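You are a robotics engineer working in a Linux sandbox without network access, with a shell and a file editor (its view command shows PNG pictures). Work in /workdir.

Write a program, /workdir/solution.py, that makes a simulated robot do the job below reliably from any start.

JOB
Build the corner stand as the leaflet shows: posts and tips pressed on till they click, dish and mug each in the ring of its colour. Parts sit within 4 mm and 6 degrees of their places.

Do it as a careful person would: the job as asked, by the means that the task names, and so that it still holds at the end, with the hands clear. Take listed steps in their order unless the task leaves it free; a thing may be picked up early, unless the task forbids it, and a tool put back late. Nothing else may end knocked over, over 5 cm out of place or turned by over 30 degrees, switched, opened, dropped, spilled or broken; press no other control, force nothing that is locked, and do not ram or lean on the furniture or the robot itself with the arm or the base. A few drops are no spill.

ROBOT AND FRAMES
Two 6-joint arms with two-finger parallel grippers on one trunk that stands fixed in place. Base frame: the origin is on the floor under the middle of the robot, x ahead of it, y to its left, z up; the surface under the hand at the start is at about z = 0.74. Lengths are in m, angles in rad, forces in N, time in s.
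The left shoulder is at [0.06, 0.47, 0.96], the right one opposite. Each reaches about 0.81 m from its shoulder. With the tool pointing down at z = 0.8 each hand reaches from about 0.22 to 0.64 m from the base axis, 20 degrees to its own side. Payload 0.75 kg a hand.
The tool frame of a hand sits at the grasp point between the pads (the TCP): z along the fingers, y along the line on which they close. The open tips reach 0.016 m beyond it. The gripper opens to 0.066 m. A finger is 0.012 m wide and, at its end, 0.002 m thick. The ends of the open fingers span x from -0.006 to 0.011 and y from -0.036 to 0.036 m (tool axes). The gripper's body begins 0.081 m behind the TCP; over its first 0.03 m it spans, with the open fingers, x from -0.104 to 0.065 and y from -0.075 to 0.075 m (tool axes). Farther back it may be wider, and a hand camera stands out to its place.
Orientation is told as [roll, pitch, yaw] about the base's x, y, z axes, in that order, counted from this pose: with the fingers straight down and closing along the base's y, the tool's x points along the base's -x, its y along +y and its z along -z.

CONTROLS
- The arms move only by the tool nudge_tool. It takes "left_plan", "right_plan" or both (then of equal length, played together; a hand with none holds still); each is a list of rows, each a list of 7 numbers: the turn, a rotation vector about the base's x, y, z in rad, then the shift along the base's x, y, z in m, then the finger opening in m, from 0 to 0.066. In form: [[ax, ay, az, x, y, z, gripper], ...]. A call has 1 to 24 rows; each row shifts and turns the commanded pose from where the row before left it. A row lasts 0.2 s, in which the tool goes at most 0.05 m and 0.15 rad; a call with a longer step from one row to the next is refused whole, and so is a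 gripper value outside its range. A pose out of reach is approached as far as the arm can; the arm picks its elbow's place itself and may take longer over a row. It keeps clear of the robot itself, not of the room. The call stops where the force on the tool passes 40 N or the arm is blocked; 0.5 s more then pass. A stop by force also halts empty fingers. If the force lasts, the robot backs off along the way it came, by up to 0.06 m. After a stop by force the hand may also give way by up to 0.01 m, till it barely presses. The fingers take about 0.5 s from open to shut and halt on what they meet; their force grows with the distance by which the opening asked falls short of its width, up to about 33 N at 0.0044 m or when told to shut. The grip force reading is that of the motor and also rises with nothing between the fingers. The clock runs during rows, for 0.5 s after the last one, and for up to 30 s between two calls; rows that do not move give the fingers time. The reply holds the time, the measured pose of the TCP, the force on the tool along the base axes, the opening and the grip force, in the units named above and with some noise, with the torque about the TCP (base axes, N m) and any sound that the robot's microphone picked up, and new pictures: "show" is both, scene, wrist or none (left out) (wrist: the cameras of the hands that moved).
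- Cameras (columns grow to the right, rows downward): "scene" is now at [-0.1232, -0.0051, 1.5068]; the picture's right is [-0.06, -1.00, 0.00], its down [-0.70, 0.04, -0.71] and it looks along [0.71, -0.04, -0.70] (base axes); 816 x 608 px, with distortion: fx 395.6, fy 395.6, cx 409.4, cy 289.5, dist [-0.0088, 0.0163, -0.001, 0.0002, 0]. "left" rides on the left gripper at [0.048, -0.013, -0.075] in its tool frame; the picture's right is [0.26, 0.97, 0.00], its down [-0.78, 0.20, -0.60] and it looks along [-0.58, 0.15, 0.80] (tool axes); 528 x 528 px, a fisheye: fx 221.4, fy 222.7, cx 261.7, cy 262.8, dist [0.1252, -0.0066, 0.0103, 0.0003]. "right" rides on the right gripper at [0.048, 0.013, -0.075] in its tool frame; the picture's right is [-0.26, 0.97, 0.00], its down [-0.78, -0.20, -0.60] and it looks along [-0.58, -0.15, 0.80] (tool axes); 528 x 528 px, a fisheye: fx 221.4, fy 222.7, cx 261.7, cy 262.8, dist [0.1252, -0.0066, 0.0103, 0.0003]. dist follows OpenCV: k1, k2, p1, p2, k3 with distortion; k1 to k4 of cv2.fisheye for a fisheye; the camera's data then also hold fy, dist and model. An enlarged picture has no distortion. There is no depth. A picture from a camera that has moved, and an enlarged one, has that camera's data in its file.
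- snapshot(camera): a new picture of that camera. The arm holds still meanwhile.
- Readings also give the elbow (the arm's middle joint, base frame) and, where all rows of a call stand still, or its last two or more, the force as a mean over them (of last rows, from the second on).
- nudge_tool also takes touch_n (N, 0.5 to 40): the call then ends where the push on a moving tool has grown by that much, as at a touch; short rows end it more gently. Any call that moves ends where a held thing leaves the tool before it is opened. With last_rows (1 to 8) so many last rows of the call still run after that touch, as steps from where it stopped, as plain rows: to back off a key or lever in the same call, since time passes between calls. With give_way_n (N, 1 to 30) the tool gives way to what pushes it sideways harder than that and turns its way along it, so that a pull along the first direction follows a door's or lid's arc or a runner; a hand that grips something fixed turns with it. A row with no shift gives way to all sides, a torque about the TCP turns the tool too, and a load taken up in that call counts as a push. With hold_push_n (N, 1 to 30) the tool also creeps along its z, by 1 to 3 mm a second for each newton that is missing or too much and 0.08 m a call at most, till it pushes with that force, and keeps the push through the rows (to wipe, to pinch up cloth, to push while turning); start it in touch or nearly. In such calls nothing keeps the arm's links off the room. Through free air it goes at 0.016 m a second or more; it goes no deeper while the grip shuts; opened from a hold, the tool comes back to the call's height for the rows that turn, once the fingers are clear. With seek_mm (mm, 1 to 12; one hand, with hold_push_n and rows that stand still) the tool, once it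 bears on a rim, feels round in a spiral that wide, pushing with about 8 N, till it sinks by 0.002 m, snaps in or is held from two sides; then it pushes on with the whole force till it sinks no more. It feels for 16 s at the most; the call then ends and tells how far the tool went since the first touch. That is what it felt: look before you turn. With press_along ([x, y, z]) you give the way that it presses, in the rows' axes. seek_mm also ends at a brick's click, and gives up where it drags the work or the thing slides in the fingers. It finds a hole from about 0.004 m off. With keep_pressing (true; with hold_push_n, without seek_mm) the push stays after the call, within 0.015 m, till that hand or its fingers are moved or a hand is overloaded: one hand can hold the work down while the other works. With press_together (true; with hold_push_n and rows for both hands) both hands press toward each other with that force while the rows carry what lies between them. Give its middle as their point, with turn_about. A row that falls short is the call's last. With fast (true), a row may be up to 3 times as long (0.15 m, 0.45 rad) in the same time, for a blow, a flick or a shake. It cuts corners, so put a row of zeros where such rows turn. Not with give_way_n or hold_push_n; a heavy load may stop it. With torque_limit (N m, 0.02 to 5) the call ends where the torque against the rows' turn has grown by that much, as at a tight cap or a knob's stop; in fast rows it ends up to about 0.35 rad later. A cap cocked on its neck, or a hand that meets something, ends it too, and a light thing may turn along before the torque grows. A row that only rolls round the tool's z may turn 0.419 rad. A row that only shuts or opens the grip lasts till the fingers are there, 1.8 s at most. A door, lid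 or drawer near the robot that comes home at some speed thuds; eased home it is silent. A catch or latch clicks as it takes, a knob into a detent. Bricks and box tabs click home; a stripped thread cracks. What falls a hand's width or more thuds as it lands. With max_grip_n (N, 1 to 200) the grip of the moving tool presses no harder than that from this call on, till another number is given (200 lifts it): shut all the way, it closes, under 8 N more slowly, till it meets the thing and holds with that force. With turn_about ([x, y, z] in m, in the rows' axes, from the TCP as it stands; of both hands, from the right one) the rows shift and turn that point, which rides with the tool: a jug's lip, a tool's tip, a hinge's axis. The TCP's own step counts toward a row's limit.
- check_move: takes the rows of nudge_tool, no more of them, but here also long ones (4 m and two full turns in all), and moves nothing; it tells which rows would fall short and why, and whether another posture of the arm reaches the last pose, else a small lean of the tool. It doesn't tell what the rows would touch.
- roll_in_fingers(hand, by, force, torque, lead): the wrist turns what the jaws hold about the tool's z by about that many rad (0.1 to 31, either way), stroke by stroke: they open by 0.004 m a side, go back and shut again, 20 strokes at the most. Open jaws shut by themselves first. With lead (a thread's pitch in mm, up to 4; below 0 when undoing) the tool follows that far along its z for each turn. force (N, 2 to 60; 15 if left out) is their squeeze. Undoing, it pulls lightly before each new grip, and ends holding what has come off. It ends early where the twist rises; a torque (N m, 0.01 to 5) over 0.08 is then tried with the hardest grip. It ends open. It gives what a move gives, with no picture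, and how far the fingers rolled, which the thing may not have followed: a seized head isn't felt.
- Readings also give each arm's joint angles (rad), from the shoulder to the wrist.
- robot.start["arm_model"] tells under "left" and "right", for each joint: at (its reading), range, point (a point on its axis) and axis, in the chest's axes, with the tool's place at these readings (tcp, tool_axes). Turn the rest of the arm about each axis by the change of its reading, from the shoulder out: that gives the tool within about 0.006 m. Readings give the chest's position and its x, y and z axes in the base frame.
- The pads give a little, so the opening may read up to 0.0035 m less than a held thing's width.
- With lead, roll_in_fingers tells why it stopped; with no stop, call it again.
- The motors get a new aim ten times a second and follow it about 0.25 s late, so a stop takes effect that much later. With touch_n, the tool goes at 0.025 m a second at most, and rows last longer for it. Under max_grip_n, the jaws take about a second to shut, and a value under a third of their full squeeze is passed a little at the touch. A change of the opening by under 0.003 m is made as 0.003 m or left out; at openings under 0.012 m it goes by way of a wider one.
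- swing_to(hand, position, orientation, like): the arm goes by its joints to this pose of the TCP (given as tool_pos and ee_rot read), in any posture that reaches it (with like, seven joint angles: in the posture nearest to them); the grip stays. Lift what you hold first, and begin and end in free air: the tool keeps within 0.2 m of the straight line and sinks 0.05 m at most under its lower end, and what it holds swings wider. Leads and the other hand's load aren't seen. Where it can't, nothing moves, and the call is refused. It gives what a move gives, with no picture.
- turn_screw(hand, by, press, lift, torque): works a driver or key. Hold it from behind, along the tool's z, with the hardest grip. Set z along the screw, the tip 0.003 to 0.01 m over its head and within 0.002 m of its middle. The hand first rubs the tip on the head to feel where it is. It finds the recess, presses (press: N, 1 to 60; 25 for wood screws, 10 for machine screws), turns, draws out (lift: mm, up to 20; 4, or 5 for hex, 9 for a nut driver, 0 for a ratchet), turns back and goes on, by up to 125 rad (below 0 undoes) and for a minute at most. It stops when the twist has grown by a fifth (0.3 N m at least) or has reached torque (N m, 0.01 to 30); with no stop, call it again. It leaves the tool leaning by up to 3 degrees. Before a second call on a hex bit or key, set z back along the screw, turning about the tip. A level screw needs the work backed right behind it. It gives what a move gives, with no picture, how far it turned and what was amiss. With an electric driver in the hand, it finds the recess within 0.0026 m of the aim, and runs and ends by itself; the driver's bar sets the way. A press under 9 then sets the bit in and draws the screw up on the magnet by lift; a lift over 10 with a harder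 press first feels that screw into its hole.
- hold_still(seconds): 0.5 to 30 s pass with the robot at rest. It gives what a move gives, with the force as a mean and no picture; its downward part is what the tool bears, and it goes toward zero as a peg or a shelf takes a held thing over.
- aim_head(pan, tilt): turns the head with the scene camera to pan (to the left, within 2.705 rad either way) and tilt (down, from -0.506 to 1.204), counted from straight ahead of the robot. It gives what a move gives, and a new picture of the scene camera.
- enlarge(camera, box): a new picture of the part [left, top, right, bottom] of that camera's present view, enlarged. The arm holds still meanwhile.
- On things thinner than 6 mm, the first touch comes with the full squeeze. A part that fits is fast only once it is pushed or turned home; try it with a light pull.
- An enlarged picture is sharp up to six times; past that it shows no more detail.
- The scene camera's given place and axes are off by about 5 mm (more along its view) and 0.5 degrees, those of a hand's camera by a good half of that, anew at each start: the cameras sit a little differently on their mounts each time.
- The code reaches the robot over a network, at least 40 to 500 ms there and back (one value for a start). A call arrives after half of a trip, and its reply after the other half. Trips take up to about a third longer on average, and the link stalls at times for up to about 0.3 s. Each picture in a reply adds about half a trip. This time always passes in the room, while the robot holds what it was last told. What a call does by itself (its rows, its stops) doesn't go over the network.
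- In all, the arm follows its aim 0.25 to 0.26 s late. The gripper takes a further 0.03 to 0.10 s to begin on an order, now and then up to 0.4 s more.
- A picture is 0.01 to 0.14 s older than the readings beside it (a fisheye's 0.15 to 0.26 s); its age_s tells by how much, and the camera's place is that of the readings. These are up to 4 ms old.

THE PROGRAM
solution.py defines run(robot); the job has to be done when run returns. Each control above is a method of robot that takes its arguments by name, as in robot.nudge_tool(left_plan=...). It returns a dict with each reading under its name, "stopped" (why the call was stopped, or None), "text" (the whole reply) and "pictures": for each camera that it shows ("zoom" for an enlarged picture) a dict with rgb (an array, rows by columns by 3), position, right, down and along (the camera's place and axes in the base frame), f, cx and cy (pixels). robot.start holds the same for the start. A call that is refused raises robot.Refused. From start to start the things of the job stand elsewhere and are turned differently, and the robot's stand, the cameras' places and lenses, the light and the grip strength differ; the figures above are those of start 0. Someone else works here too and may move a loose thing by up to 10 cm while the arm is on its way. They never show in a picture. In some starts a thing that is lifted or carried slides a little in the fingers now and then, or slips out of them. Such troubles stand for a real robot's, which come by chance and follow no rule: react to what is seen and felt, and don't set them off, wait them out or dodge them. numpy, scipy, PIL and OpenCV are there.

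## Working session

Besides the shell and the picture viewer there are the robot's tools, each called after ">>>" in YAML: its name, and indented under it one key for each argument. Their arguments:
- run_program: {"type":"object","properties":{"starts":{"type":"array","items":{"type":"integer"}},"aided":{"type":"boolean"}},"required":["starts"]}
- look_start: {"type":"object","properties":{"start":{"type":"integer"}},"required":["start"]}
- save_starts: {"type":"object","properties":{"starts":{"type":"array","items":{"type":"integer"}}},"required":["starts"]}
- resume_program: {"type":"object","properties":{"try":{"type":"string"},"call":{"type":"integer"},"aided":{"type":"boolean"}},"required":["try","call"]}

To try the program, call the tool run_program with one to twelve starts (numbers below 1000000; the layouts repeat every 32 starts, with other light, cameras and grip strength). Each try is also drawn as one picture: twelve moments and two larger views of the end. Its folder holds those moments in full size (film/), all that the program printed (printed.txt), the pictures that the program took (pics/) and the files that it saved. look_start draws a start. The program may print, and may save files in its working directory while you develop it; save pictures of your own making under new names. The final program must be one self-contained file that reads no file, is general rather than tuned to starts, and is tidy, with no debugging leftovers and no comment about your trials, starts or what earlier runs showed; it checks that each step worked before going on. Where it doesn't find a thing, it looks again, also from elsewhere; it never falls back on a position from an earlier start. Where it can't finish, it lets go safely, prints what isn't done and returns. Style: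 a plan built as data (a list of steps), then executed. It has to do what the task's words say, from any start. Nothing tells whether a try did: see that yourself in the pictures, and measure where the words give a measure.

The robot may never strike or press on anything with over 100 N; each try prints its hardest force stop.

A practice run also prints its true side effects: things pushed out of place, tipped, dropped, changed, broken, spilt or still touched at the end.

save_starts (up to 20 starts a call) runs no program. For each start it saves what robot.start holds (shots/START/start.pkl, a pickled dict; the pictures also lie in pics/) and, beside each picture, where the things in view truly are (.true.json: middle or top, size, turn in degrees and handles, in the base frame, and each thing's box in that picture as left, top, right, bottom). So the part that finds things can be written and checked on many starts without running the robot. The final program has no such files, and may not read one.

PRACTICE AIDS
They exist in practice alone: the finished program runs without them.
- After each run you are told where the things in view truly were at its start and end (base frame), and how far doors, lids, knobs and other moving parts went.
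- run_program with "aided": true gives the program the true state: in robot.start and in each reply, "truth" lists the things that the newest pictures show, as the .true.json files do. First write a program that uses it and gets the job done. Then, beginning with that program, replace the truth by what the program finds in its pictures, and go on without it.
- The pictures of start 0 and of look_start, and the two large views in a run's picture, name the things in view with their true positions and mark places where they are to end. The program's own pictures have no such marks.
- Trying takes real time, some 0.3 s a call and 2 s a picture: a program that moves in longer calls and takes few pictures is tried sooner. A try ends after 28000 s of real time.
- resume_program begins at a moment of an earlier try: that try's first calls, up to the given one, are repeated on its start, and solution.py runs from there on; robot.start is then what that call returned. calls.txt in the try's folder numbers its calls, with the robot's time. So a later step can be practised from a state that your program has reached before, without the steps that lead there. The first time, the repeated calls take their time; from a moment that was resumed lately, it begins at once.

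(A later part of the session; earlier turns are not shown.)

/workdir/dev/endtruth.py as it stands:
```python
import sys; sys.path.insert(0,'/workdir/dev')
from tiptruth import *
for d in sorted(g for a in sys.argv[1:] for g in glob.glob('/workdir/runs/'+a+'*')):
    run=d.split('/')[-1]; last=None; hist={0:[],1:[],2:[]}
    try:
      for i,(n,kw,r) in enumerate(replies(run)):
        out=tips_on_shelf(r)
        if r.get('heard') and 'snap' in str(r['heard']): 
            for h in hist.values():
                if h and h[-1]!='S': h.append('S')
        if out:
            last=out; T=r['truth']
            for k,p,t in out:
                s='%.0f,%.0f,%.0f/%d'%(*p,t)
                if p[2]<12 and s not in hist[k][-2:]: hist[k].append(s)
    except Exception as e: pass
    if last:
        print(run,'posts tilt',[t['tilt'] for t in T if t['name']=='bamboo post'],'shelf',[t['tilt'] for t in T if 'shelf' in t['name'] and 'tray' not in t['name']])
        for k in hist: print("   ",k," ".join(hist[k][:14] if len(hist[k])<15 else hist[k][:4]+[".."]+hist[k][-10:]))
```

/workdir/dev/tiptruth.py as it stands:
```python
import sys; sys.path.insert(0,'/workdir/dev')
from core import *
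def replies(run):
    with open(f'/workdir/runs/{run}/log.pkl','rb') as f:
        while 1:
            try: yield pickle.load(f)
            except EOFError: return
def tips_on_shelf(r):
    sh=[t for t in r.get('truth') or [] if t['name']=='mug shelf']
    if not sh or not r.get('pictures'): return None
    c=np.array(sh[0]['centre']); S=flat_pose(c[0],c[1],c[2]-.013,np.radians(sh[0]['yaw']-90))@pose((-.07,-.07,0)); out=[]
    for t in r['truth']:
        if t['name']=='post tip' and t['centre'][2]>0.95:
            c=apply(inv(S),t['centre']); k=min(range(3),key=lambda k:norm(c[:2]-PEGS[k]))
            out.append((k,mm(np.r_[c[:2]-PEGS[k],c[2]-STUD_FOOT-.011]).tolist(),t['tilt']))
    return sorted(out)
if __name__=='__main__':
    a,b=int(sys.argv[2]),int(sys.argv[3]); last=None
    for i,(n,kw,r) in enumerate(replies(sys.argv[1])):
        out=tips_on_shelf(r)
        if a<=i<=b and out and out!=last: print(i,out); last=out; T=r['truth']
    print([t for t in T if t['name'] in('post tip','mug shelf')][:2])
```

>>> run_program:
  starts: [1019,2019,2042,2043,2046,2030,2050,2078]
  aided: true

```text
start 1019: the program ran to its end; ended at 1691 s after 879 calls; force stops 0; side effects: none; picture: runs/047_start1019/film.png
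truly, at the start (base frame, m): marble stand base middle [0.457, 0.12, 0.756], turned -79.0 degrees; soap shelf middle [0.342, 0.357, 0.759], turned -91.0 degrees; mug shelf middle [0.512, 0.355, 0.758], turned -91.0 degrees; round soap dish middle [0.551, -0.062, 0.757], turned -16.0 degrees; tooth mug middle [0.563, -0.153, 0.782], turned -90.0 degrees; bamboo post middle [0.48, -0.055, 0.792], turned -90.0 degrees; bamboo post middle [0.48, -0.11, 0.792], turned -90.0 degrees; bamboo post middle [0.48, -0.165, 0.792], turned -90.0 degrees; bamboo post middle [0.415, -0.055, 0.792], turned -90.0 degrees; bamboo post middle [0.415, -0.11, 0.792], turned -90.0 degrees; bamboo post middle [0.415, -0.165, 0.792], turned -90.0 degrees; post tip middle [0.429, 0.007, 0.751], turned 112.0 degrees; post tip middle [0.354, -0.121, 0.756], turned 28.0 degrees; post tip middle [0.288, -0.11, 0.756], turned 64.0 degrees; black post tray middle [0.445, -0.11, 0.747], turned -90.0 degrees; black shelf tray middle [0.427, 0.356, 0.745], turned -91.0 degrees
truly, at the end (base frame, m): marble stand base middle [0.456, 0.121, 0.756], turned -79.0 degrees; soap shelf middle [0.456, 0.121, 0.86], turned -79.0 degrees; mug shelf middle [0.457, 0.12, 0.96], turned -79.0 degrees; round soap dish middle [0.46, 0.129, 0.871], turned -51.0 degrees; tooth mug middle [0.461, 0.126, 0.999], turned -3.0 degrees; bamboo post middle [0.393, 0.165, 0.909], turned 24.0 degrees; bamboo post middle [0.521, 0.08, 0.807], turned -95.0 degrees; bamboo post middle [0.393, 0.166, 0.807], turned 176.0 degrees; bamboo post middle [0.521, 0.079, 0.909], turned 28.0 degrees; post tip middle [0.394, 0.165, 0.975], turned -86.0 degrees; post tip middle [0.522, 0.079, 0.975], turned 39.0 degrees; post tip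 middle [0.501, 0.186, 0.975], turned 104.0 degrees; black shelf tray middle [0.427, 0.356, 0.745], turned -91.0 degrees
The stand is built.

start 2019: the program ran to its end; ended at 1491 s after 956 calls; force stops 0; side effects: none; picture: runs/047_start2019/film.png
truly, at the start (base frame, m): marble stand base middle [0.416, 0.199, 0.756], turned -76.0 degrees; soap shelf middle [0.366, 0.415, 0.759], turned -87.0 degrees; mug shelf middle [0.536, 0.424, 0.758], turned -87.0 degrees; round soap dish middle [0.563, -0.017, 0.757], turned -90.0 degrees; tooth mug middle [0.7, -0.077, 0.777], turned 25.0 degrees; bamboo post middle [0.48, -0.005, 0.792], turned -90.0 degrees; bamboo post middle [0.48, -0.06, 0.792], turned -90.0 degrees; bamboo post middle [0.48, -0.115, 0.792], turned -90.0 degrees; bamboo post middle [0.415, -0.005, 0.792], turned -90.0 degrees; bamboo post middle [0.415, -0.06, 0.792], turned -90.0 degrees; bamboo post middle [0.415, -0.115, 0.792], turned -90.0 degrees; post tip middle [0.359, -0.096, 0.756], turned -170.0 degrees; post tip middle [0.477, 0.05, 0.751], turned 93.0 degrees; post tip middle [0.288, -0.031, 0.756], turned -168.0 degrees; black post tray middle [0.445, -0.06, 0.747], turned -90.0 degrees; black shelf tray middle [0.451, 0.419, 0.745], turned -87.0 degrees
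truly, at the end (base frame, m): marble stand base middle [0.416, 0.2, 0.756], turned -76.0 degrees; soap shelf middle [0.415, 0.2, 0.86], turned -76.0 degrees; mug shelf middle [0.415, 0.201, 0.96], turned -76.0 degrees; round soap dish middle [0.418, 0.208, 0.871], turned 162.0 degrees; tooth mug middle [0.418, 0.208, 0.999], turned 179.0 degrees; bamboo post middle [0.351, 0.241, 0.807], turned 77.0 degrees; bamboo post middle [0.35, 0.242, 0.909], turned -170.0 degrees; bamboo post middle [0.483, 0.162, 0.807], turned -61.0 degrees; bamboo post middle [0.482, 0.163, 0.909], turned -50.0 degrees; post tip middle [0.349, 0.242, 0.975], turned 100.0 degrees; post tip middle [0.455, 0.269, 0.975], turned 138.0 degrees; post tip middle [0.482, 0.163, 0.975], turned -125.0 degrees; black shelf tray middle [0.451, 0.42, 0.745], turned -87.0 degrees
Trouble: the left arm stopped: left hand out of reach, approached as far as the arm can
Trouble: the left arm stopped: stopped in row 8 (left hand): the held thing left the tool; the commanded pose is now the measured one
The stand is built.

start 2042: the program ran to its end; ended at 1347 s after 828 calls; force stops 0; side effects: none; picture: runs/047_start2042/film.png
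truly, at the start (base frame, m): marble stand base middle [0.495, 0.076, 0.756], turned -104.0 degrees; soap shelf middle [0.407, 0.318, 0.759], turned -91.0 degrees; mug shelf middle [0.577, 0.313, 0.758], turned -91.0 degrees; round soap dish middle [0.598, -0.169, 0.757], turned -170.0 degrees; tooth mug middle [0.735, -0.181, 0.777], turned 27.0 degrees; bamboo post middle [0.53, -0.105, 0.792], turned -90.0 degrees; bamboo post middle [0.53, -0.16, 0.792], turned -90.0 degrees; bamboo post middle [0.53, -0.215, 0.792], turned -90.0 degrees; bamboo post middle [0.465, -0.105, 0.792], turned -90.0 degrees; bamboo post middle [0.465, -0.16, 0.792], turned -90.0 degrees; bamboo post middle [0.465, -0.215, 0.792], turned -90.0 degrees; post tip middle [0.386, -0.085, 0.756], turned 0.0 degrees; post tip middle [0.58, -0.043, 0.751], turned 164.0 degrees; post tip middle [0.421, -0.179, 0.756], turned 105.0 degrees; black post tray middle [0.495, -0.16, 0.747], turned -90.0 degrees; black shelf tray middle [0.492, 0.315, 0.745], turned -91.0 degrees
truly, at the end (base frame, m): marble stand base middle [0.495, 0.075, 0.756], turned -103.0 degrees; soap shelf middle [0.495, 0.075, 0.86], turned -103.0 degrees; mug shelf middle [0.495, 0.075, 0.96], turned -103.0 degrees; round soap dish middle [0.502, 0.08, 0.871], turned 161.0 degrees; tooth mug middle [0.502, 0.08, 0.999], turned 59.0 degrees; bamboo post middle [0.456, 0.141, 0.909], turned -131.0 degrees; bamboo post middle [0.537, 0.011, 0.807], turned -131.0 degrees; bamboo post middle [0.456, 0.142, 0.807], turned -132.0 degrees; bamboo post middle [0.538, 0.011, 0.909], turned 33.0 degrees; post tip middle [0.562, 0.117, 0.975], turned 3.0 degrees; post tip middle [0.456, 0.142, 0.975], turned 151.0 degrees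; post tip middle [0.538, 0.011, 0.975], turned -117.0 degrees; black shelf tray middle [0.492, 0.315, 0.745], turned -91.0 degrees
The stand is built.

start 2043: the program ran to its end; ended at 1280 s after 846 calls; force stops 0; side effects: none; picture: runs/047_start2043/film.png
truly, at the start (base frame, m): marble stand base middle [0.457, 0.12, 0.756], turned -79.0 degrees; soap shelf middle [0.342, 0.357, 0.759], turned -91.0 degrees; mug shelf middle [0.512, 0.355, 0.758], turned -91.0 degrees; round soap dish middle [0.551, -0.062, 0.757], turned -16.0 degrees; tooth mug middle [0.563, -0.153, 0.782], turned -90.0 degrees; bamboo post middle [0.48, -0.055, 0.792], turned -90.0 degrees; bamboo post middle [0.48, -0.11, 0.792], turned -90.0 degrees; bamboo post middle [0.48, -0.165, 0.792], turned -90.0 degrees; bamboo post middle [0.415, -0.055, 0.792], turned -90.0 degrees; bamboo post middle [0.415, -0.11, 0.792], turned -90.0 degrees; bamboo post middle [0.415, -0.165, 0.792], turned -90.0 degrees; post tip middle [0.429, 0.007, 0.751], turned 112.0 degrees; post tip middle [0.354, -0.121, 0.756], turned 28.0 degrees; post tip middle [0.288, -0.11, 0.756], turned 64.0 degrees; black shelf tray middle [0.427, 0.356, 0.745], turned -91.0 degrees; black post tray middle [0.445, -0.11, 0.747], turned -90.0 degrees
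truly, at the end (base frame, m): marble stand base middle [0.456, 0.121, 0.756], turned -80.0 degrees; soap shelf middle [0.455, 0.121, 0.86], turned -79.0 degrees; mug shelf middle [0.455, 0.121, 0.96], turned -79.0 degrees; round soap dish middle [0.461, 0.128, 0.871], turned -107.0 degrees; tooth mug middle [0.459, 0.126, 0.999], turned -13.0 degrees; bamboo post middle [0.393, 0.166, 0.909], turned 24.0 degrees; bamboo post middle [0.52, 0.079, 0.807], turned -97.0 degrees; bamboo post middle [0.393, 0.166, 0.807], turned 174.0 degrees; bamboo post middle [0.52, 0.079, 0.909], turned 30.0 degrees; post tip middle [0.392, 0.166, 0.975], turned 155.0 degrees; post tip middle [0.519, 0.079, 0.975], turned 57.0 degrees; post tip middle [0.499, 0.186, 0.975], turned 106.0 degrees; black shelf tray middle [0.427, 0.356, 0.745], turned -91.0 degrees
Trouble: the left camera does not show the tip where expected
The stand is built.

start 2046: the program ran to its end; ended at 1789 s after 1102 calls; force stops 0; side effects: none; picture: runs/047_start2046/film.png
truly, at the start (base frame, m): marble stand base middle [0.483, 0.147, 0.756], turned -96.0 degrees; soap shelf middle [0.398, 0.355, 0.759], turned -94.0 degrees; mug shelf middle [0.568, 0.344, 0.758], turned -94.0 degrees; round soap dish middle [0.593, -0.084, 0.757], turned -173.0 degrees; tooth mug middle [0.613, -0.153, 0.782], turned -90.0 degrees; bamboo post middle [0.53, -0.055, 0.792], turned -90.0 degrees; bamboo post middle [0.53, -0.11, 0.792], turned -90.0 degrees; bamboo post middle [0.53, -0.165, 0.792], turned -90.0 degrees; bamboo post middle [0.465, -0.055, 0.792], turned -90.0 degrees; bamboo post middle [0.465, -0.11, 0.792], turned -90.0 degrees; bamboo post middle [0.465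, -0.165, 0.792], turned -90.0 degrees; post tip middle [0.357, -0.062, 0.756], turned 95.0 degrees; post tip middle [0.545, 0.009, 0.751], turned -166.0 degrees; post tip middle [0.485, 0.016, 0.749], turned 170.0 degrees; black shelf tray middle [0.483, 0.35, 0.745], turned -94.0 degrees; black post tray middle [0.495, -0.11, 0.747], turned -90.0 degrees
truly, at the end (base frame, m): marble stand base middle [0.483, 0.147, 0.756], turned -96.0 degrees; soap shelf middle [0.482, 0.147, 0.86], turned -96.0 degrees; mug shelf middle [0.483, 0.147, 0.96], turned -96.0 degrees; round soap dish middle [0.49, 0.152, 0.871], turned -179.0 degrees; tooth mug middle [0.489, 0.152, 0.999], turned -111.0 degrees; bamboo post middle [0.533, 0.088, 0.807], turned -52.0 degrees; bamboo post middle [0.436, 0.208, 0.909], turned -21.0 degrees; bamboo post middle [0.545, 0.197, 0.807], turned -131.0 degrees; bamboo post middle [0.436, 0.208, 0.807], turned 170.0 degrees; bamboo post middle [0.533, 0.089, 0.909], turned 8.0 degrees; post tip middle [0.545, 0.197, 0.975], turned 148.0 degrees; post tip middle [0.533, 0.089, 0.975], turned -112.0 degrees; post tip middle [0.436, 0.208, 0.975], turned -169.0 degrees; black shelf tray middle [0.483, 0.35, 0.745], turned -94.0 degrees
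Trouble: the left camera does not show the tip where expected
Trouble: the right camera does not show the mug where expected
Trouble: the tip did not click
The stand is built.

start 2030: the program ran to its end; ended at 1351 s after 841 calls; force stops 0; side effects: none; picture: runs/047_start2030/film.png
truly, at the start (base frame, m): marble stand base middle [0.457, 0.048, 0.756], turned -96.0 degrees; soap shelf middle [0.34, 0.24, 0.759], turned -86.0 degrees; mug shelf middle [0.51, 0.251, 0.758], turned -86.0 degrees; round soap dish middle [0.563, -0.167, 0.757], turned -90.0 degrees; tooth mug middle [0.557, -0.278, 0.782], turned 93.0 degrees; bamboo post middle [0.48, -0.155, 0.792], turned -90.0 degrees; bamboo post middle [0.48, -0.21, 0.792], turned -90.0 degrees; bamboo post middle [0.48, -0.265, 0.792], turned -90.0 degrees; bamboo post middle [0.415, -0.155, 0.792], turned -90.0 degrees; bamboo post middle [0.415, -0.21, 0.792], turned -90.0 degrees; bamboo post middle [0.415, -0.265, 0.792], turned -90.0 degrees; post tip middle [0.3, -0.244, 0.756], turned 1.0 degrees; post tip middle [0.428, -0.106, 0.751], turned 126.0 degrees; post tip middle [0.57, -0.089, 0.751], turned 134.0 degrees; black post tray middle [0.445, -0.21, 0.747], turned -90.0 degrees; black shelf tray middle [0.425, 0.246, 0.745], turned -86.0 degrees
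truly, at the end (base frame, m): marble stand base middle [0.457, 0.048, 0.756], turned -96.0 degrees; soap shelf middle [0.457, 0.047, 0.86], turned -96.0 degrees; mug shelf middle [0.457, 0.046, 0.96], turned -96.0 degrees; round soap dish middle [0.464, 0.053, 0.871], turned -22.0 degrees; tooth mug middle [0.463, 0.053, 0.999], turned -147.0 degrees; bamboo post middle [0.507, -0.01, 0.807], turned -49.0 degrees; bamboo post middle [0.41, 0.109, 0.807], turned 69.0 degrees; bamboo post middle [0.507, -0.011, 0.909], turned 25.0 degrees; bamboo post middle [0.41, 0.108, 0.909], turned 67.0 degrees; post tip middle [0.508, -0.012, 0.975], turned -155.0 degrees; post tip middle [0.518, 0.097, 0.975], turned 125.0 degrees; post tip middle [0.41, 0.107, 0.975], turned 83.0 degrees; black shelf tray middle [0.425, 0.246, 0.745], turned -86.0 degrees
The stand is built.

start 2050: the program ran to its end; ended at 1367 s after 871 calls; force stops 0; side effects: none; picture: runs/047_start2050/film.png
truly, at the start (base frame, m): marble stand base middle [0.45, -0.008, 0.756], turned -94.0 degrees; soap shelf middle [0.341, 0.199, 0.759], turned -89.0 degrees; mug shelf middle [0.511, 0.203, 0.758], turned -89.0 degrees; round soap dish middle [0.546, -0.27, 0.757], turned -134.0 degrees; tooth mug middle [0.66, -0.342, 0.777], turned -160.0 degrees; bamboo post middle [0.463, -0.224, 0.792], turned -93.0 degrees; bamboo post middle [0.46, -0.279, 0.792], turned -93.0 degrees; bamboo post middle [0.458, -0.333, 0.792], turned -93.0 degrees; bamboo post middle [0.398, -0.221, 0.792], turned -93.0 degrees; bamboo post middle [0.395, -0.276, 0.792], turned -93.0 degrees; bamboo post middle [0.393, -0.331, 0.792], turned -93.0 degrees; post tip middle [0.395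, -0.154, 0.749], turned -8.0 degrees; post tip middle [0.57, -0.138, 0.751], turned -107.0 degrees; post tip middle [0.288, -0.327, 0.756], turned 43.0 degrees; black shelf tray middle [0.426, 0.201, 0.745], turned -89.0 degrees; black post tray middle [0.425, -0.277, 0.747], turned -93.0 degrees
truly, at the end (base frame, m): marble stand base middle [0.449, -0.009, 0.756], turned -95.0 degrees; soap shelf middle [0.449, -0.009, 0.86], turned -95.0 degrees; mug shelf middle [0.448, -0.009, 0.96], turned -95.0 degrees; round soap dish middle [0.454, -0.002, 0.871], turned -65.0 degrees; tooth mug middle [0.455, -0.002, 0.999], turned -149.0 degrees; bamboo post middle [0.5, -0.066, 0.807], turned -144.0 degrees; bamboo post middle [0.4, 0.051, 0.807], turned -4.0 degrees; bamboo post middle [0.5, -0.066, 0.909], turned -148.0 degrees; bamboo post middle [0.4, 0.052, 0.909], turned 43.0 degrees; post tip middle [0.4, 0.051, 0.975], turned -70.0 degrees; post tip middle [0.5, -0.066, 0.975], turned -142.0 degrees; post tip middle [0.508, 0.042, 0.975], turned -52.0 degrees; black post tray middle [0.425, -0.277, 0.747], turned -93.0 degrees
The stand is built.

start 2078: the program ran to its end; ended at 2970 s after 1604 calls; force stops 0; side effects: none; picture: runs/047_start2078/film.png
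truly, at the start (base frame, m): marble stand base middle [0.483, 0.147, 0.756], turned -96.0 degrees; soap shelf middle [0.398, 0.355, 0.759], turned -94.0 degrees; mug shelf middle [0.568, 0.344, 0.758], turned -94.0 degrees; round soap dish middle [0.593, -0.084, 0.757], turned -173.0 degrees; tooth mug middle [0.613, -0.153, 0.782], turned -90.0 degrees; bamboo post middle [0.53, -0.055, 0.792], turned -90.0 degrees; bamboo post middle [0.53, -0.11, 0.792], turned -90.0 degrees; bamboo post middle [0.53, -0.165, 0.792], turned -90.0 degrees; bamboo post middle [0.465, -0.055, 0.792], turned -90.0 degrees; bamboo post middle [0.465, -0.11, 0.792], turned -90.0 degrees; bamboo post middle [0.465, -0.165, 0.792], turned -90.0 degrees; post tip middle [0.357, -0.062, 0.756], turned 95.0 degrees; post tip middle [0.545, 0.009, 0.751], turned -166.0 degrees; post tip middle [0.485, 0.016, 0.749], turned 170.0 degrees; black post tray middle [0.495, -0.11, 0.747], turned -90.0 degrees; black shelf tray middle [0.483, 0.35, 0.745], turned -94.0 degrees
truly, at the end (base frame, m): marble stand base middle [0.483, 0.147, 0.756], turned -96.0 degrees; soap shelf middle [0.482, 0.148, 0.86], turned -96.0 degrees; mug shelf middle [0.482, 0.148, 0.96], turned -96.0 degrees; round soap dish middle [0.489, 0.152, 0.871], turned 150.0 degrees; tooth mug middle [0.35, 0.036, 0.777], turned -61.0 degrees; bamboo post middle [0.533, 0.088, 0.807], turned -36.0 degrees; bamboo post middle [0.544, 0.197, 0.909], turned -87.0 degrees; bamboo post middle [0.532, 0.089, 0.909], turned -140.0 degrees; bamboo post middle [0.436, 0.208, 0.807], turned -172.0 degrees; bamboo post middle [0.436, 0.209, 0.909], turned -180.0 degrees; post tip middle [0.544, 0.198, 0.975], turned 133.0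 degrees; post tip middle [0.636, 0.027, 0.751], turned -158.0 degrees; post tip middle [0.532, 0.09, 0.975], turned -162.0 degrees; black shelf tray middle [0.483, 0.35, 0.745], turned -94.0 degrees
Trouble: the left camera does not show the tip where expected
Trouble: no arm can take a tip to its seat
Trouble: no arm can take a tip to its seat
Trouble: no arm can take a tip to its seat
Trouble: the left camera does not show the tip where expected
Trouble: the right camera does not show the things near it where expected
Trouble: no arm can take a tip to its seat
Trouble: the right camera does not show the things near it where expected
Trouble: the right camera does not show the things near it where expected
Trouble: the right camera does not show the things near it where expected
Trouble: no arm can take a tip to its seat
Trouble: no arm can take a tip to its seat
Trouble: no arm can take a tip to its seat
Trouble: the right camera does not show the things near it where expected
Trouble: the right camera does not show the things near it where expected
Not done: tip on the mug shelf, mug on the mug shelf
```

```bash
cd /workdir; python3 dev/endtruth.py 047; bash dev/brief.sh 047_start2078 | cut -c1-220; grep -n "found\|recheck" runs/047_start2078/dev.log | cut -c1-150 | head -80
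```

```text
047_start1019 posts tilt [0, 0, 0, 0] shelf [0, 0]
    0 -1,1,5/6 -1,-0,5/6 -1,1,3/2 -1,1,4/4 S -1,-0,0/0 0,-0,0/0 S 1,-1,1/0 0,-0,0/0
    1 1,-1,6/3 S 0,-1,0/0 -1,-1,0/0 S 0,-1,0/0
    2 -1,-0,6/5 -1,-0,5/6 -1,-0,4/6 S -0,-0,0/0 -0,1,0/0
047_start2019 posts tilt [0, 0, 0, 0] shelf [0, 0]
    0 -0,-0,6/2 0,-1,4/8 S 1,-0,0/0 S -0,-0,1/0 1,-0,0/0 S
    1 0,-0,6/1 0,-0,5/1 0,-0,5/2 S 0,-0,0/0 -1,-0,1/0 0,-0,1/0 0,-0,0/0 S
    2 -0,0,6/0 1,0,5/0 1,0,5/1 1,0,5/2 0,-1,5/2 S -0,0,0/0 1,0,0/0
047_start2030 posts tilt [0, 0, 0, 0] shelf [0, 0]
    0 1,1,6/10 1,1,5/7 2,1,5/7 S .. 1,1,3/1 1,-0,3/2 1,-0,0/0 S -0,-0,0/0 -0,-1,1/0 -0,1,0/0 S 1,-1,0/0 1,-0,0/0
    1 1,1,6/4 1,1,5/7 -0,2,4/16 0,-0,5/7 S -1,-1,0/0 1,1,0/0 S -1,-1,0/0
    2 -1,0,5/6 S -0,0,0/0
047_start2042 posts tilt [0, 0, 0, 0] shelf [0, 0]
    0 0,0,6/1 1,-1,5/4 1,-1,5/5 S 0,-1,0/0 0,0,1/1 S 0,0,0/0 0,-1,1/1 1,0,3/2 0,0,0/0 S 0,-1,0/0 0,0,0/0
    1 -0,0,3/0 -0,-1,3/0 S -0,-1,0/0 -0,-1,0/1 1,-1,1/2 0,0,1/2 -0,0,0/0 S -0,-1,0/0
    2 -0,-0,7/1 0,1,6/1 1,3,5/14 -0,3,5/12 S -0,-0,0/0
047_start2043 posts tilt [0, 0, 0, 0] shelf [0, 0]
    0 0,-0,6/1 -1,1,5/1 S -1,1,0/0 S 0,1,1/0 0,1,2/1 0,1,0/0 S 0,1,1/0 -1,1,1/0 0,1,0/0
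    1 0,0,6/0 1,-0,5/5 S 0,0,0/0 0,0,1/1 S 0,0,0/0 1,-0,0/0
    2 -0,-0,6/0 -0,-0,5/0 -0,-0,5/1 S -0,-0,0/0
047_start2046 posts tilt [0, 0, 0, 0, 0] shelf [0, 0]
    0 1,-1,6/1 1,-1,5/0 S -0,-1,0/0 -0,-0,0/0 -0,-0,-1/0 1,-0,0/0 1,-1,0/0 S -0,-0,0/0 S 1,-0,0/0 -0,-0,0/0
    1 -1,-1,6/2 2,-2,3/16 2,-1,4/16 2,-2,2/17 2,-2,2/14 2,-2,2/13 S -1,-1,0/0 0,-1,0/0 S
    2 -0,0,5/4 S -0,0,0/0
047_start2050 posts tilt [0, 0, 0, 0] shelf [0, 0]
    0 -1,-1,5/7 -0,-1,5/7 S -0,-0,0/0 .. -0,-0,1/1 -0,-0,0/0 S 1,-0,0/0 1,-0,1/1 -0,-0,2/1 1,-0,0/0 S 1,-0,2/1 1,-0,0/0
    1 0,-0,7/4 1,1,5/9 1,1,5/10 S 0,-1,0/0 0,-0,0/1 -1,-0,1/1 -1,-0,0/0 S -1,-1,0/0 0,-0,0/1
    2 0,0,6/3 -0,0,5/0 -0,0,5/1 S -0,0,0/0 0,0,0/1
047_start2078 posts tilt [0, 0, 0, 0, 0] shelf [0, 0]
    0 2,0,5/7 1,-0,5/7 S -0,-0,0/1 -0,-0,1/0 -0,-0,0/0 S
    1 2,-1,4/10 1,-1,5/7 S 0,-1,1/2 0,-1,0/0
    2 
== /workdir/runs/047_start2078
42 t343 #4 tip(aside) l c6.6 l0.60 | **53 #6 PRINT Trouble: the left camera does not show the tip where expected  minq 0.64/0.02 n2
66 t432 #6 tip(aside) l c8.2 l0.57 | stop  minq 0.64/0.56 n4
97 t535 #10 post l c0.9 l0.60 | seat | d(0.4,1.2) | snap@13.0  minq 0.80/0.78 n7
151 t679 #17 post l c2.1 l0.70 | seat | d(0.1,1.8) | snap@10.5  minq 0.83/0.66 n7
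204 t815 #24 post l c2.2 l0.80 | seat | d(0.4,2.1) | snap@15.5  minq 0.83/0.74 n7
261 t965 #31 soap shelf l c0.2 l0.00 | seat | d(0.8,2.) | d(0.3,1.6)  minq 0.84/0.94 n7
300 t1070 #38 mug(aside) r c6.4 l0.45 | stop  minq 0.58/0.60 n4
329 t1167 #42 post(aside) r c5.9 l0.30 | stop  minq 0.84/0.78 n4
356 t1241 #46 dish r c7.4 l0.55 | stop  minq 0.51/0.71 n4
383 t1313 #50 dish l c1.3 l0.45 | seat | d(0.9,1.2) | d(1.0,0.6)  minq 0.77/0.64 n7
424 t1428 #57 post l c0.5 l0.60 | seat | d(0.4,1.1) | snap@10.5  minq 0.77/0.72 n7
477 t1574 #64 post r c3.1 l1.00 | seat | d(0.4,1.1) | snap@15.5  minq 0.83/0.71 n7
535 t1731 #71 post l c4.8 l1.00 | seat | d(0.1,2.4) | PUSH l1.18 | snap@20.0 | d(0.4,1.)  minq 0.81/0.74 n9
614 t1955 #80 mug shelf l c0.2 l0.20 | seat | d(1.3,1.5) | d(0.7,1.)  minq 0.88/0.88 n7
650 t2045 #87 tip l c0.4 l0.30 | seat | d(0.6,4.3) | PUSH l1.18 | snap@12.0 | d(0.2,-0.2)  minq 0.62/0.60 n9
722 t2277 #96 tip l c1.7 l0.50 | seat | d(0.4,4.) | PUSH l1.18 | snap@12.0 | d(0.7,-2.7) | **811 #106 PRINT Trouble: no arm can take a tip to its seat  minq 0.73/0.50 n10
**826 #106 PRINT Trouble: no arm can take a tip to its seat
**886 #110 PRINT Trouble: no arm can take a tip to its seat  minq 0.78/1.00 n4
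950 t3111 #114 tip l c29.6 l0.93 | **959 #115 PRINT Trouble: the left camera does not show the tip where expected  minq 0.61/0.04 n1
1023 t3384 #119 tip r c8.9 l0.87 | **1029 #120 PRINT Trouble: the right camera does not show the things near it where expected  minq 0.00/0.11 n1
**1093 #124 PRINT Trouble: no arm can take a tip to its seat  minq 0.81/1.00 n4
1157 t3872 #128 tip r c9.4 l0.77 | **1162 #129 PRINT Trouble: the right camera does not show the things near it where expected  minq 0.01/0.13 n1
1226 t4118 #133 tip r c12.8 l0.93 | **1232 #134 PRINT Trouble: the right camera does not show the things near it where expected  minq 0.32/0.17 n1
1297 t4360 #138 tip r c7.8 l0.57 | **1303 #139 PRINT Trouble: the right camera does not show the things near it where expected  minq -0.08/0.23 n1
**1367 #143 PRINT Trouble: no arm can take a tip to its seat  minq 0.80/1.00 n4
**1432 #147 PRINT Trouble: no arm can take a tip to its seat  minq 0.80/1.00 n4
**1446 #147 PRINT Trouble: no arm can take a tip to its seat
1507 t5237 #151 tip r c12.2 l0.94 | **1511 #152 PRINT Trouble: the right camera does not show the things near it where expected  minq 0.20/0.20 n1
1575 t5496 #156 tip r c13.5 l0.84 | **1580 #157 PRINT Trouble: the right camera does not show the things near it where expected  minq 0.13/0.13 n1
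**1604 #157 PRINT Not done: tip on the mug shelf, mug on the mug shelf
**1604 #157 end
5: 14   44 found tray 0.81 [0.492 0.344 0.746] axis [-0.  0.  1.] 
6: 14   44 found tray 0.71 [ 0.492 -0.113  0.746] axis [-0.  0.  1.] 
7: 14   49 found leaflet 0.83 [0.756 0.206 0.874] axis [ 0. -0.  1.] 
8: 14  134 found soap shelf 0.97 [0.402 0.349 0.76 ] axis [ 0. -0.  1.] [ 4.5 -6.   0.5]
9: 14  137 found mug shelf 0.96 [0.571 0.336 0.758] axis [0. 0. 1.] [ 3.2 -7.6  0. ]
10: 14  138 found base 0.87 [0.483 0.14  0.758] axis [ 0. -0.  1.] [ 0.7 -6.4  0. ]
11: 14  155 found post 0.81 [ 0.529 -0.173  0.792] axis [-0.  0.  1.] [-0.9 -7.6  0. ]
12: 14  156 found post 0.83 [ 0.464 -0.172  0.792] axis [-0. -0.  1.] [-1.1 -7.1  0. ]
13: 14  157 found post 0.78 [ 0.465 -0.062  0.792] axis [-0.  0.  1.] [ 0.2 -7.1  0. ]
14: 14  158 found post 0.86 [ 0.53  -0.063  0.792] axis [ 0. -0.  1.] [ 0.2 -7.8  0. ]
15: 14  159 found post 0.76 [ 0.465 -0.117  0.792] axis [-0.  0.  1.] [-0.4 -7.3  0. ]
16: 14  159 found post 0.86 [ 0.53  -0.118  0.792] axis [0. 0. 1.] [-0.3 -7.9  0. ]
17: 14  166 found mug 0.93 [ 0.613 -0.162  0.783] axis [0. 0. 1.] [ 0.1 -8.8  0. ]
18: 14  174 found dish 0.77 [ 0.594 -0.092  0.758] axis [0. 0. 1.] [ 1.2 -8.1 -0.5]
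19: 18  263 found tip 0.92 [ 0.358 -0.068  0.756] axis [-0. -0.  1.] [ 0.6 -6.2  0. ]
20: 18  263 found tip 0.86 [0.546 0.001 0.751] axis [ 0. -0.  1.] [ 1.5 -7.8  0. ]
21: 18  263 found tip 0.73 [0.483 0.007 0.75 ] axis [-0.  1. -0.] [-2.5 -8.6  0.5]
36: 63  396 recheck tip q0.45 share0.98
37: 66  430 found tip 0.86 [0.637 0.017 0.751] axis [-0. -0.  1.] [ 1.3 -9.7  0. ]
388:826 2616 found tip 0.51 [0.637 0.02  0.751] axis [0. 0. 1.] [ 1.2 -6.8  0. ]
390:836 2670 found tip 0.31 [0.637 0.021 0.751] axis [-0.  0.  1.] [ 1.4 -6.3  0. ]
391:862 2784 found tip 0.31 [0.637 0.02  0.751] axis [ 0. -0.  1.] [ 0.5 -6.6  0. ]
392:867 2806 found tip 0.21 [0.632 0.021 0.751] axis [-0. -0. -1.] [-3.8 -6.5  0. ]
394:871 2821 found tip 0.41 [0.422 0.244 0.75 ] axis [ 1. -0.  0.] [-121.5   46.2 -225.5]
400:900 2924 found tip 0.34 [0.464 0.234 0.75 ] axis [-1.  0. -0.] [ -80.5   35.9 -225.5]
401:926 3030 found tip 0.31 [0.637 0.021 0.751] axis [ 0. -0.  1.] [ 0.6 -6.4  0. ]
402:931 3050 found tip 0.20 [0.632 0.021 0.751] axis [ 0. -0. -1.] [-3.6 -6.3  0. ]
404:935 3065 found tip 0.37 [0.351 0.099 0.75 ] axis [ 1. -0.  0.] [-181.5    8.8 -225.5]
414:973 3193 found tip 0.31 [0.637 0.021 0.751] axis [-0. -0.  1.] [ 0.7 -6.3  0. ]
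415:977 3208 found tip 0.30 [0.63  0.021 0.751] axis [-0. -0. -1.] [-6.2 -6.5  0. ]
416:999 3300 found tip 0.31 [0.637 0.021 0.751] axis [ 0. -0.  1.] [ 0.7 -6.4  0. ]
417:1004 3322 found tip 0.30 [0.63  0.02  0.751] axis [-0.  0. -1.] [-6.1 -6.5  0. ]
419:1008 3335 found tip 0.28 [0.619 0.231 0.75 ] axis [-0.1 -1.  -0. ] [-16.7 203.6  -1.5]
420:1008 3336 found tip 0.21 [ 0.317 -0.14   0.751] axis [ 0. -0. -1.] [-318.6 -166.6    0. ]
422:1012 3350 found tip 0.39 [ 0.766 -0.512  0.75 ] axis [-1.  -0.3  0. ] [ 129.9 -539.2   -1.5]
432:1039 3419 recheck tip q0.12 share0.98
433:1043 3447 found tip 0.31 [0.637 0.021 0.751] axis [0. 0. 1.] [ 0.7 -6.4  0. ]
434:1069 3553 found tip 0.31 [0.637 0.021 0.751] axis [ 0. -0.  1.] [ 0.7 -6.5  0. ]
435:1074 3573 found tip 0.20 [0.633 0.021 0.751] axis [ 0.  0. -1.] [-3.5 -6.5  0. ]
437:1078 3586 found tip 0.24 [0.619 0.231 0.75 ] axis [-0.1 -1.   0. ] [-16.7 203.8  -1.5]
439:1082 3601 found tip 0.30 [ 0.711 -0.516  0.749] axis [-1.  -0.3 -0. ] [  74.9 -542.6   -1.5]
440:1082 3602 found tip 0.57 [ 0.809 -0.517  0.751] axis [-0.  0. -1.] [ 172.7 -544.     0. ]
445:1107 3689 found tip 0.31 [0.637 0.021 0.751] axis [-0. -0.  1.] [ 0.7 -6.4  0. ]
446:1133 3790 found tip 0.31 [0.637 0.021 0.751] axis [ 0. -0.  1.] [ 0.7 -6.4  0. ]
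447:1138 3810 found tip 0.21 [0.632 0.021 0.751] axis [ 0. -0. -1.] [-3.6 -6.4  0. ]
449:1142 3824 found tip 0.26 [0.619 0.23  0.75 ] axis [-0.1 -1.   0. ] [-17.3 203.4  -1.5]
451:1146 3839 found tip 0.43 [ 0.761 -0.507  0.75 ] axis [-1.   0.1  0. ] [ 125.4 -534.4   -1.5]
462:1172 3904 recheck tip q0.14 share0.98
463:1176 3930 found tip 0.31 [0.637 0.021 0.751] axis [ 0. -0.  1.] [ 0.7 -6.4  0. ]
464:1202 4036 found tip 0.31 [0.637 0.02  0.751] axis [ 0. -0.  1.] [ 0.6 -6.5  0. ]
465:1207 4057 found tip 0.20 [0.632 0.02  0.751] axis [-0. -0. -1.] [-3.6 -6.5  0. ]
467:1211 4071 found tip 0.23 [0.618 0.231 0.749] axis [-0. -1. -0.] [-18.2 203.7  -1.5]
468:1211 4072 found tip 0.21 [ 0.317 -0.139  0.751] axis [-0. -0. -1.] [-318.7 -166.4    0. ]
470:1215 4086 found tip 0.46 [ 0.759 -0.524  0.749] axis [ 1.   0.2 -0. ] [ 123.2 -550.9   -1.5]
481:1242 4152 recheck tip q0.12 share0.97
482:1246 4178 found tip 0.35 [0.626 0.022 0.75 ] axis [-0.3  0.9  0. ] [-10.   -5.5  -1.5]
483:1273 4282 found tip 0.31 [0.443 0.236 0.75 ] axis [-1.   0.1  0. ] [-100.9   38.2 -225.5]
484:1278 4301 found tip 0.20 [0.632 0.021 0.751] axis [-0.  0. -1.] [-3.6 -6.5  0. ]
486:1282 4315 found tip 0.27 [0.421 0.244 0.75 ] axis [ 1.  -0.1  0. ] [-122.6   46.2 -225.5]
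488:1286 4329 found tip 0.45 [ 0.708 -0.521  0.749] axis [-1.   0.3  0. ] [  72.4 -548.    -1.5]
498:1313 4394 recheck tip q0.13 share0.96
499:1317 4423 found tip 0.31 [0.637 0.021 0.751] axis [ 0. -0.  1.] [ 0.6 -6.3  0. ]
500:1343 4533 found tip 0.31 [0.637 0.021 0.751] axis [ 0. -0.  1.] [ 0.6 -6.4  0. ]
502:1352 4570 found tip 0.22 [ 0.317 -0.141  0.751] axis [-0.  0. -1.] [-319.  -168.5    0. ]
504:1356 4585 found tip 0.46 [ 0.747 -0.514  0.75 ] axis [0.2 1.  0. ] [ 111.3 -541.1   -1.5]
509:1381 4681 found tip 0.31 [0.637 0.021 0.751] axis [0. 0. 1.] [ 0.7 -6.3  0. ]
510:1408 4799 found tip 0.32 [0.443 0.236 0.75 ] axis [-1.   0.1  0. ] [-100.9   38.4 -225.5]
511:1413 4826 found tip 0.21 [0.632 0.021 0.751] axis [-0.  0. -1.] [-3.6 -6.4  0. ]
514:1421 4857 found tip 0.20 [ 0.313 -0.141  0.75 ] axis [-1. -0.  0.] [-322.6 -167.8   -1.5]
515:1421 4858 found tip 0.53 [ 0.803 -0.507  0.751] axis [ 0. -0. -1.] [ 166.6 -534.     0. ]
520:1446 4955 found tip 0.37 [0.464 0.234 0.75 ] axis [-1.   0.1 -0. ] [ -80.3   36.2 -225.5]
522:1457 5023 found tip 0.33 [0.626 0.022 0.75 ] axis [-0.4  0.9  0. ] [-10.3  -5.3  -1.5]
523:1483 5144 found tip 0.31 [0.637 0.021 0.751] axis [ 0. -0.  1.] [ 0.6 -6.4  0. ]
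524:1488 5167 found tip 0.21 [0.632 0.021 0.751] axis [-0. -0. -1.] [-3.7 -6.4  0. ]
526:1492 5182 found tip 0.25 [0.421 0.244 0.749] axis [ 1. -0. -0.] [-122.9   46.4 -225.5]
527:1492 5183 found tip 0.22 [ 0.317 -0.137  0.751] axis [-0. -0. -1.] [-318.8 -164.4    0. ]
529:1496 5199 found tip 0.25 [ 0.748 -0.516  0.75 ] axis [0.2 1.  0. ] [ 112.5 -542.7   -1.5]
530:1496 5200 found tip 0.44 [ 0.775 -0.515  0.751] axis [-0.  0. -1.] [ 138.5 -542.     0. ]
540:1521 5269 recheck tip q-0.05 share0.98
541:1525 5299 found tip 0.31 [0.637 0.021 0.751] axis [0. 0. 1.] [ 0.6 -6.4  0. ]
```

```bash
cd /workdir; ls runs/047_start2078/state*; cat dev/core.py | head -70; grep -n "class Thing" -A62 src/b_solids.py
```

```text
runs/047_start2078/state000.pk
runs/047_start2078/state066.pk
runs/047_start2078/state097.pk
runs/047_start2078/state1047.pk
runs/047_start2078/state1111.pk
runs/047_start2078/state1180.pk
runs/047_start2078/state1251.pk
runs/047_start2078/state1321.pk
runs/047_start2078/state1385.pk
runs/047_start2078/state1446.pk
runs/047_start2078/state1461.pk
runs/047_start2078/state151.pk
runs/047_start2078/state1529.pk
runs/047_start2078/state204.pk
runs/047_start2078/state261.pk
runs/047_start2078/state300.pk
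runs/047_start2078/state329.pk
runs/047_start2078/state356.pk
runs/047_start2078/state383.pk
runs/047_start2078/state424.pk
runs/047_start2078/state477.pk
runs/047_start2078/state535.pk
runs/047_start2078/state614.pk
runs/047_start2078/state650.pk
runs/047_start2078/state722.pk
runs/047_start2078/state811.pk
runs/047_start2078/state826.pk
runs/047_start2078/state840.pk
runs/047_start2078/state904.pk
runs/047_start2078/state977.pk
import glob,pickle,json,os,sys
sys.path.insert(0,'/workdir/dev')
_S=os.environ.get('SRC','src')
for _f in sorted(_S+'/'+f for f in os.listdir('/workdir/'+_S) if f.endswith('.py')):
    exec(compile(open('/workdir/'+_f).read(),_f,'exec'))
from devlib import load, Rec
def LOG(*a): pass
def support(e,tol=1.5): return int((e.found&(abs(e.errors())<tol)).sum())
Edges.support=support
from mont import mont
np.set_printoptions(precision=4, suppress=True, linewidth=170)
def flat_pose(x,y,z,yaw=0.): return pose((x,y,z))@about(Z,yaw)
def mm(t): return (np.array(t)*[1e3,1e3,1e3,57.3,57.3,57.3][:len(t)]).round(1)
def truth_things(ts):
    out=[Thing('table',flat_pose(0,0,0.74))]
    for t in ts:
        n=t['name']; c=np.array(t['centre']); z=c[2]-t['size'][2]/2; yaw=np.radians(t['yaw']-90)
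        k={'marble stand base':'base','bamboo post':'post','post tip':'tip','round soap dish':'dish','tooth mug':'mug','black shelf tray':'tray','black post tray':'tray'}.get(n,'tray' if 'tray' in n else n)
        if 'leaflet' in n: out.append(Thing('leaflet',flat_pose(c[0],c[1],0.74,np.radians(t['yaw']+90))@pose((-0.0965,0,0)))); continue
        if k not in SHAPES: continue
        if t['tilt']==0: z=t['foot_top_z'][0]
        P=flat_pose(c[0],c[1],z,yaw)
        if k in('base','soap shelf','mug shelf'): P=P@pose((-0.07,-0.07,0))
        if t['tilt']>80 and k=='tip': P=flat_pose(c[0],c[1],0.74,np.pi/2)@lying('tip',1)[0]
        out.append(Thing(k,P))
    return out
def draw(view,edges,scale=1):
    im=view.rgb.astype(np.uint8).copy(); im=cv2.resize(im,None,fx=scale,fy=scale,interpolation=cv2.INTER_CUBIC) if scale!=1 else im
    for e in edges:
        if e.view is not view or not len(e.local): continue
        px=view.project(apply(e.thing.pose,e.local)); ok=e.found&(abs(e.errors())<1.5)
        for p,o in zip(px,ok):
            q=((p+0.5)*scale-0.5)*16
            cv2.circle(im,(int(q[0]),int(q[1])),18,(0,255,255) if o else (255,0,0),-1,cv2.LINE_AA,4)
    return im
def shapes_for(g):
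    keep=dict(G); G.update(g); S=make_shapes(); G.update(keep); return S
def calibrate(groups, keys, rounds=6, G=None):
    """groups: list of (views, things, subjects, priors)"""
    from scipy.spatial import cKDTree
    G=dict(G or globals()['G'])
    def setshapes(G):
        S=shapes_for(G)
        for _,things,_,_ in groups:
            for t in things:
                if t.kind in S: t.reshape(S[t.kind])
        return S
    for rd in range(rounds):
        setshapes(G); reach=[8,6,4,3,3,3,3,3,3,3][rd]
        H=np.eye(len(keys))/0.003**2; g=np.zeros(len(keys)); tot=[0,0,0]
        SS=[shapes_for({**G,k:G[k]+2e-5}) for k in keys]
        for views,things,subjects,priors in groups:
            fit(views,things,subjects,priors,(reach,reach)); free=list(priors); E=all_edges(views,things,subjects)
            for e in E: e.search(reach)
            Js=[];Jg=[];w=[];er=[]
            for e in E:
                eye=apply(inv(e.thing.pose),e.view.eye); sp=max(5/e.view.scale_at(e.thing.centre),0.0006)
                base=e.view.project(apply(e.thing.pose,e.local)); cols=[]
                for S in SS:
                    P=np.vstack([p for s in S[e.thing.kind] for p,_ in s.edges(eye,sp)])
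                    d,i=cKDTree(P).query(e.local); c=((e.view.project(apply(e.thing.pose,P[i]))-base)*e.normals).sum(1)/2e-5
                    cols.append(np.where(d<1e-4,c,0))
                Jg.append(np.array(cols).T); Js.append(e.slopes(free)); r=e.errors(); er.append(r); w.append(e.found/(1+(r/(0.4*reach))**2)**2)
                tot[0]+=len(r); tot[1]+=e.support(); tot[2]+=(np.minimum(abs(r),1.5)*e.found).sum()
            Js,Jg,w,er=np.vstack(Js),np.vstack(Jg),np.concatenate(w),np.concatenate(er)
            A=Js.T@(w[:,None]*Js)+block_diag(*[inv(priors[b]) for b in free]); B=Js.T@(w[:,None]*Jg); Ai=inv(A)
            H+=Jg.T@(w[:,None]*Jg)-B.T@Ai@B; g+=Jg.T@(w*er)-B.T@Ai@(Js.T@(w*er))
        st=np.linalg.solve(H,g)
        for k,s in zip(keys,st): G[k]+=s
        print(rd,tot[0],tot[1],'mean err %.3f'%(tot[2]/tot[0]))
125:class Thing:
126-    """A rigid body with a pose; it moves with its holder: a hand, or the part that it has been put on."""
127-
128-    def __init__(self, kind, frame, solids=None):
129-        self.kind, self.pose, self.holder = kind, frame, None
130-        self.fast = self.home = False  # whether it has clicked, and whether it is known to sit as it should
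131-        self.reshape(solids or SHAPES[kind])
132-
133-    def reshape(self, solids):
134-        self.solids = solids
135-        corners = np.vstack([solid.corners() for solid in solids])
136-        self.middle = (corners.min(0) + corners.max(0)) / 2
137-        self.size = norm(corners - self.middle, axis=1).max()
138-
139-    @property
140-    def place(self):
141-        return self.pose[:3, 3]
142-
143-    @property
144-    def centre(self):
145-        return apply(self.pose, self.middle)
146-
147-    @property
148-    def in_hand(self):
149-        return self.holder is not None and self.holder.kind == "hand"
150-
151-    @property
152-    def lies(self):
153-        return abs(self.pose[2, 2]) < 0.5
154-
155-    @property
156-    def corners(self):
157-        return apply(self.pose, np.vstack([solid.corners() for solid in self.solids]))
158-
159-    @property
160-    def root(self):
161-        return self.holder.root if self.holder else self
162-
163-    def moves_with(self, body):
164-        return body is self or (self.holder is not None and self.holder.moves_with(body))
165-
166-
167-def cast(things, eye, rays):
168-    """For each ray: how far it goes, the material it meets and the index of that thing."""
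169-    depth = np.full(len(rays), np.inf)
170-    material, owner = np.full(len(rays), MATERIAL["room"]), np.full(len(rays), -1)
171-    for index, thing in enumerate(things):
172-        offset = thing.centre - eye
173-        near = np.flatnonzero(offset @ offset - np.maximum(rays @ offset, 0) ** 2 < thing.size ** 2)
174-        if not len(near):
175-            continue
176-        local_eye, local_rays = apply(inv(thing.pose), eye), rays[near] @ thing.pose[:3, :3]
177-        for solid in thing.solids:
178-            t, seen = solid.cast(local_eye, local_rays)
179-            nearer = t < depth[near]
180-            which = near[nearer]
181-            depth[which], material[which], owner[which] = t[nearer], seen[nearer], index
182-    return depth, material, owner
183-
184-
185-def heights(things, spots):
186-    """For each spot on the table: how high the things over it reach, and the index of the topmost one."""
187-    eye = np.array([0.5, 0.0, 1000.0])
```

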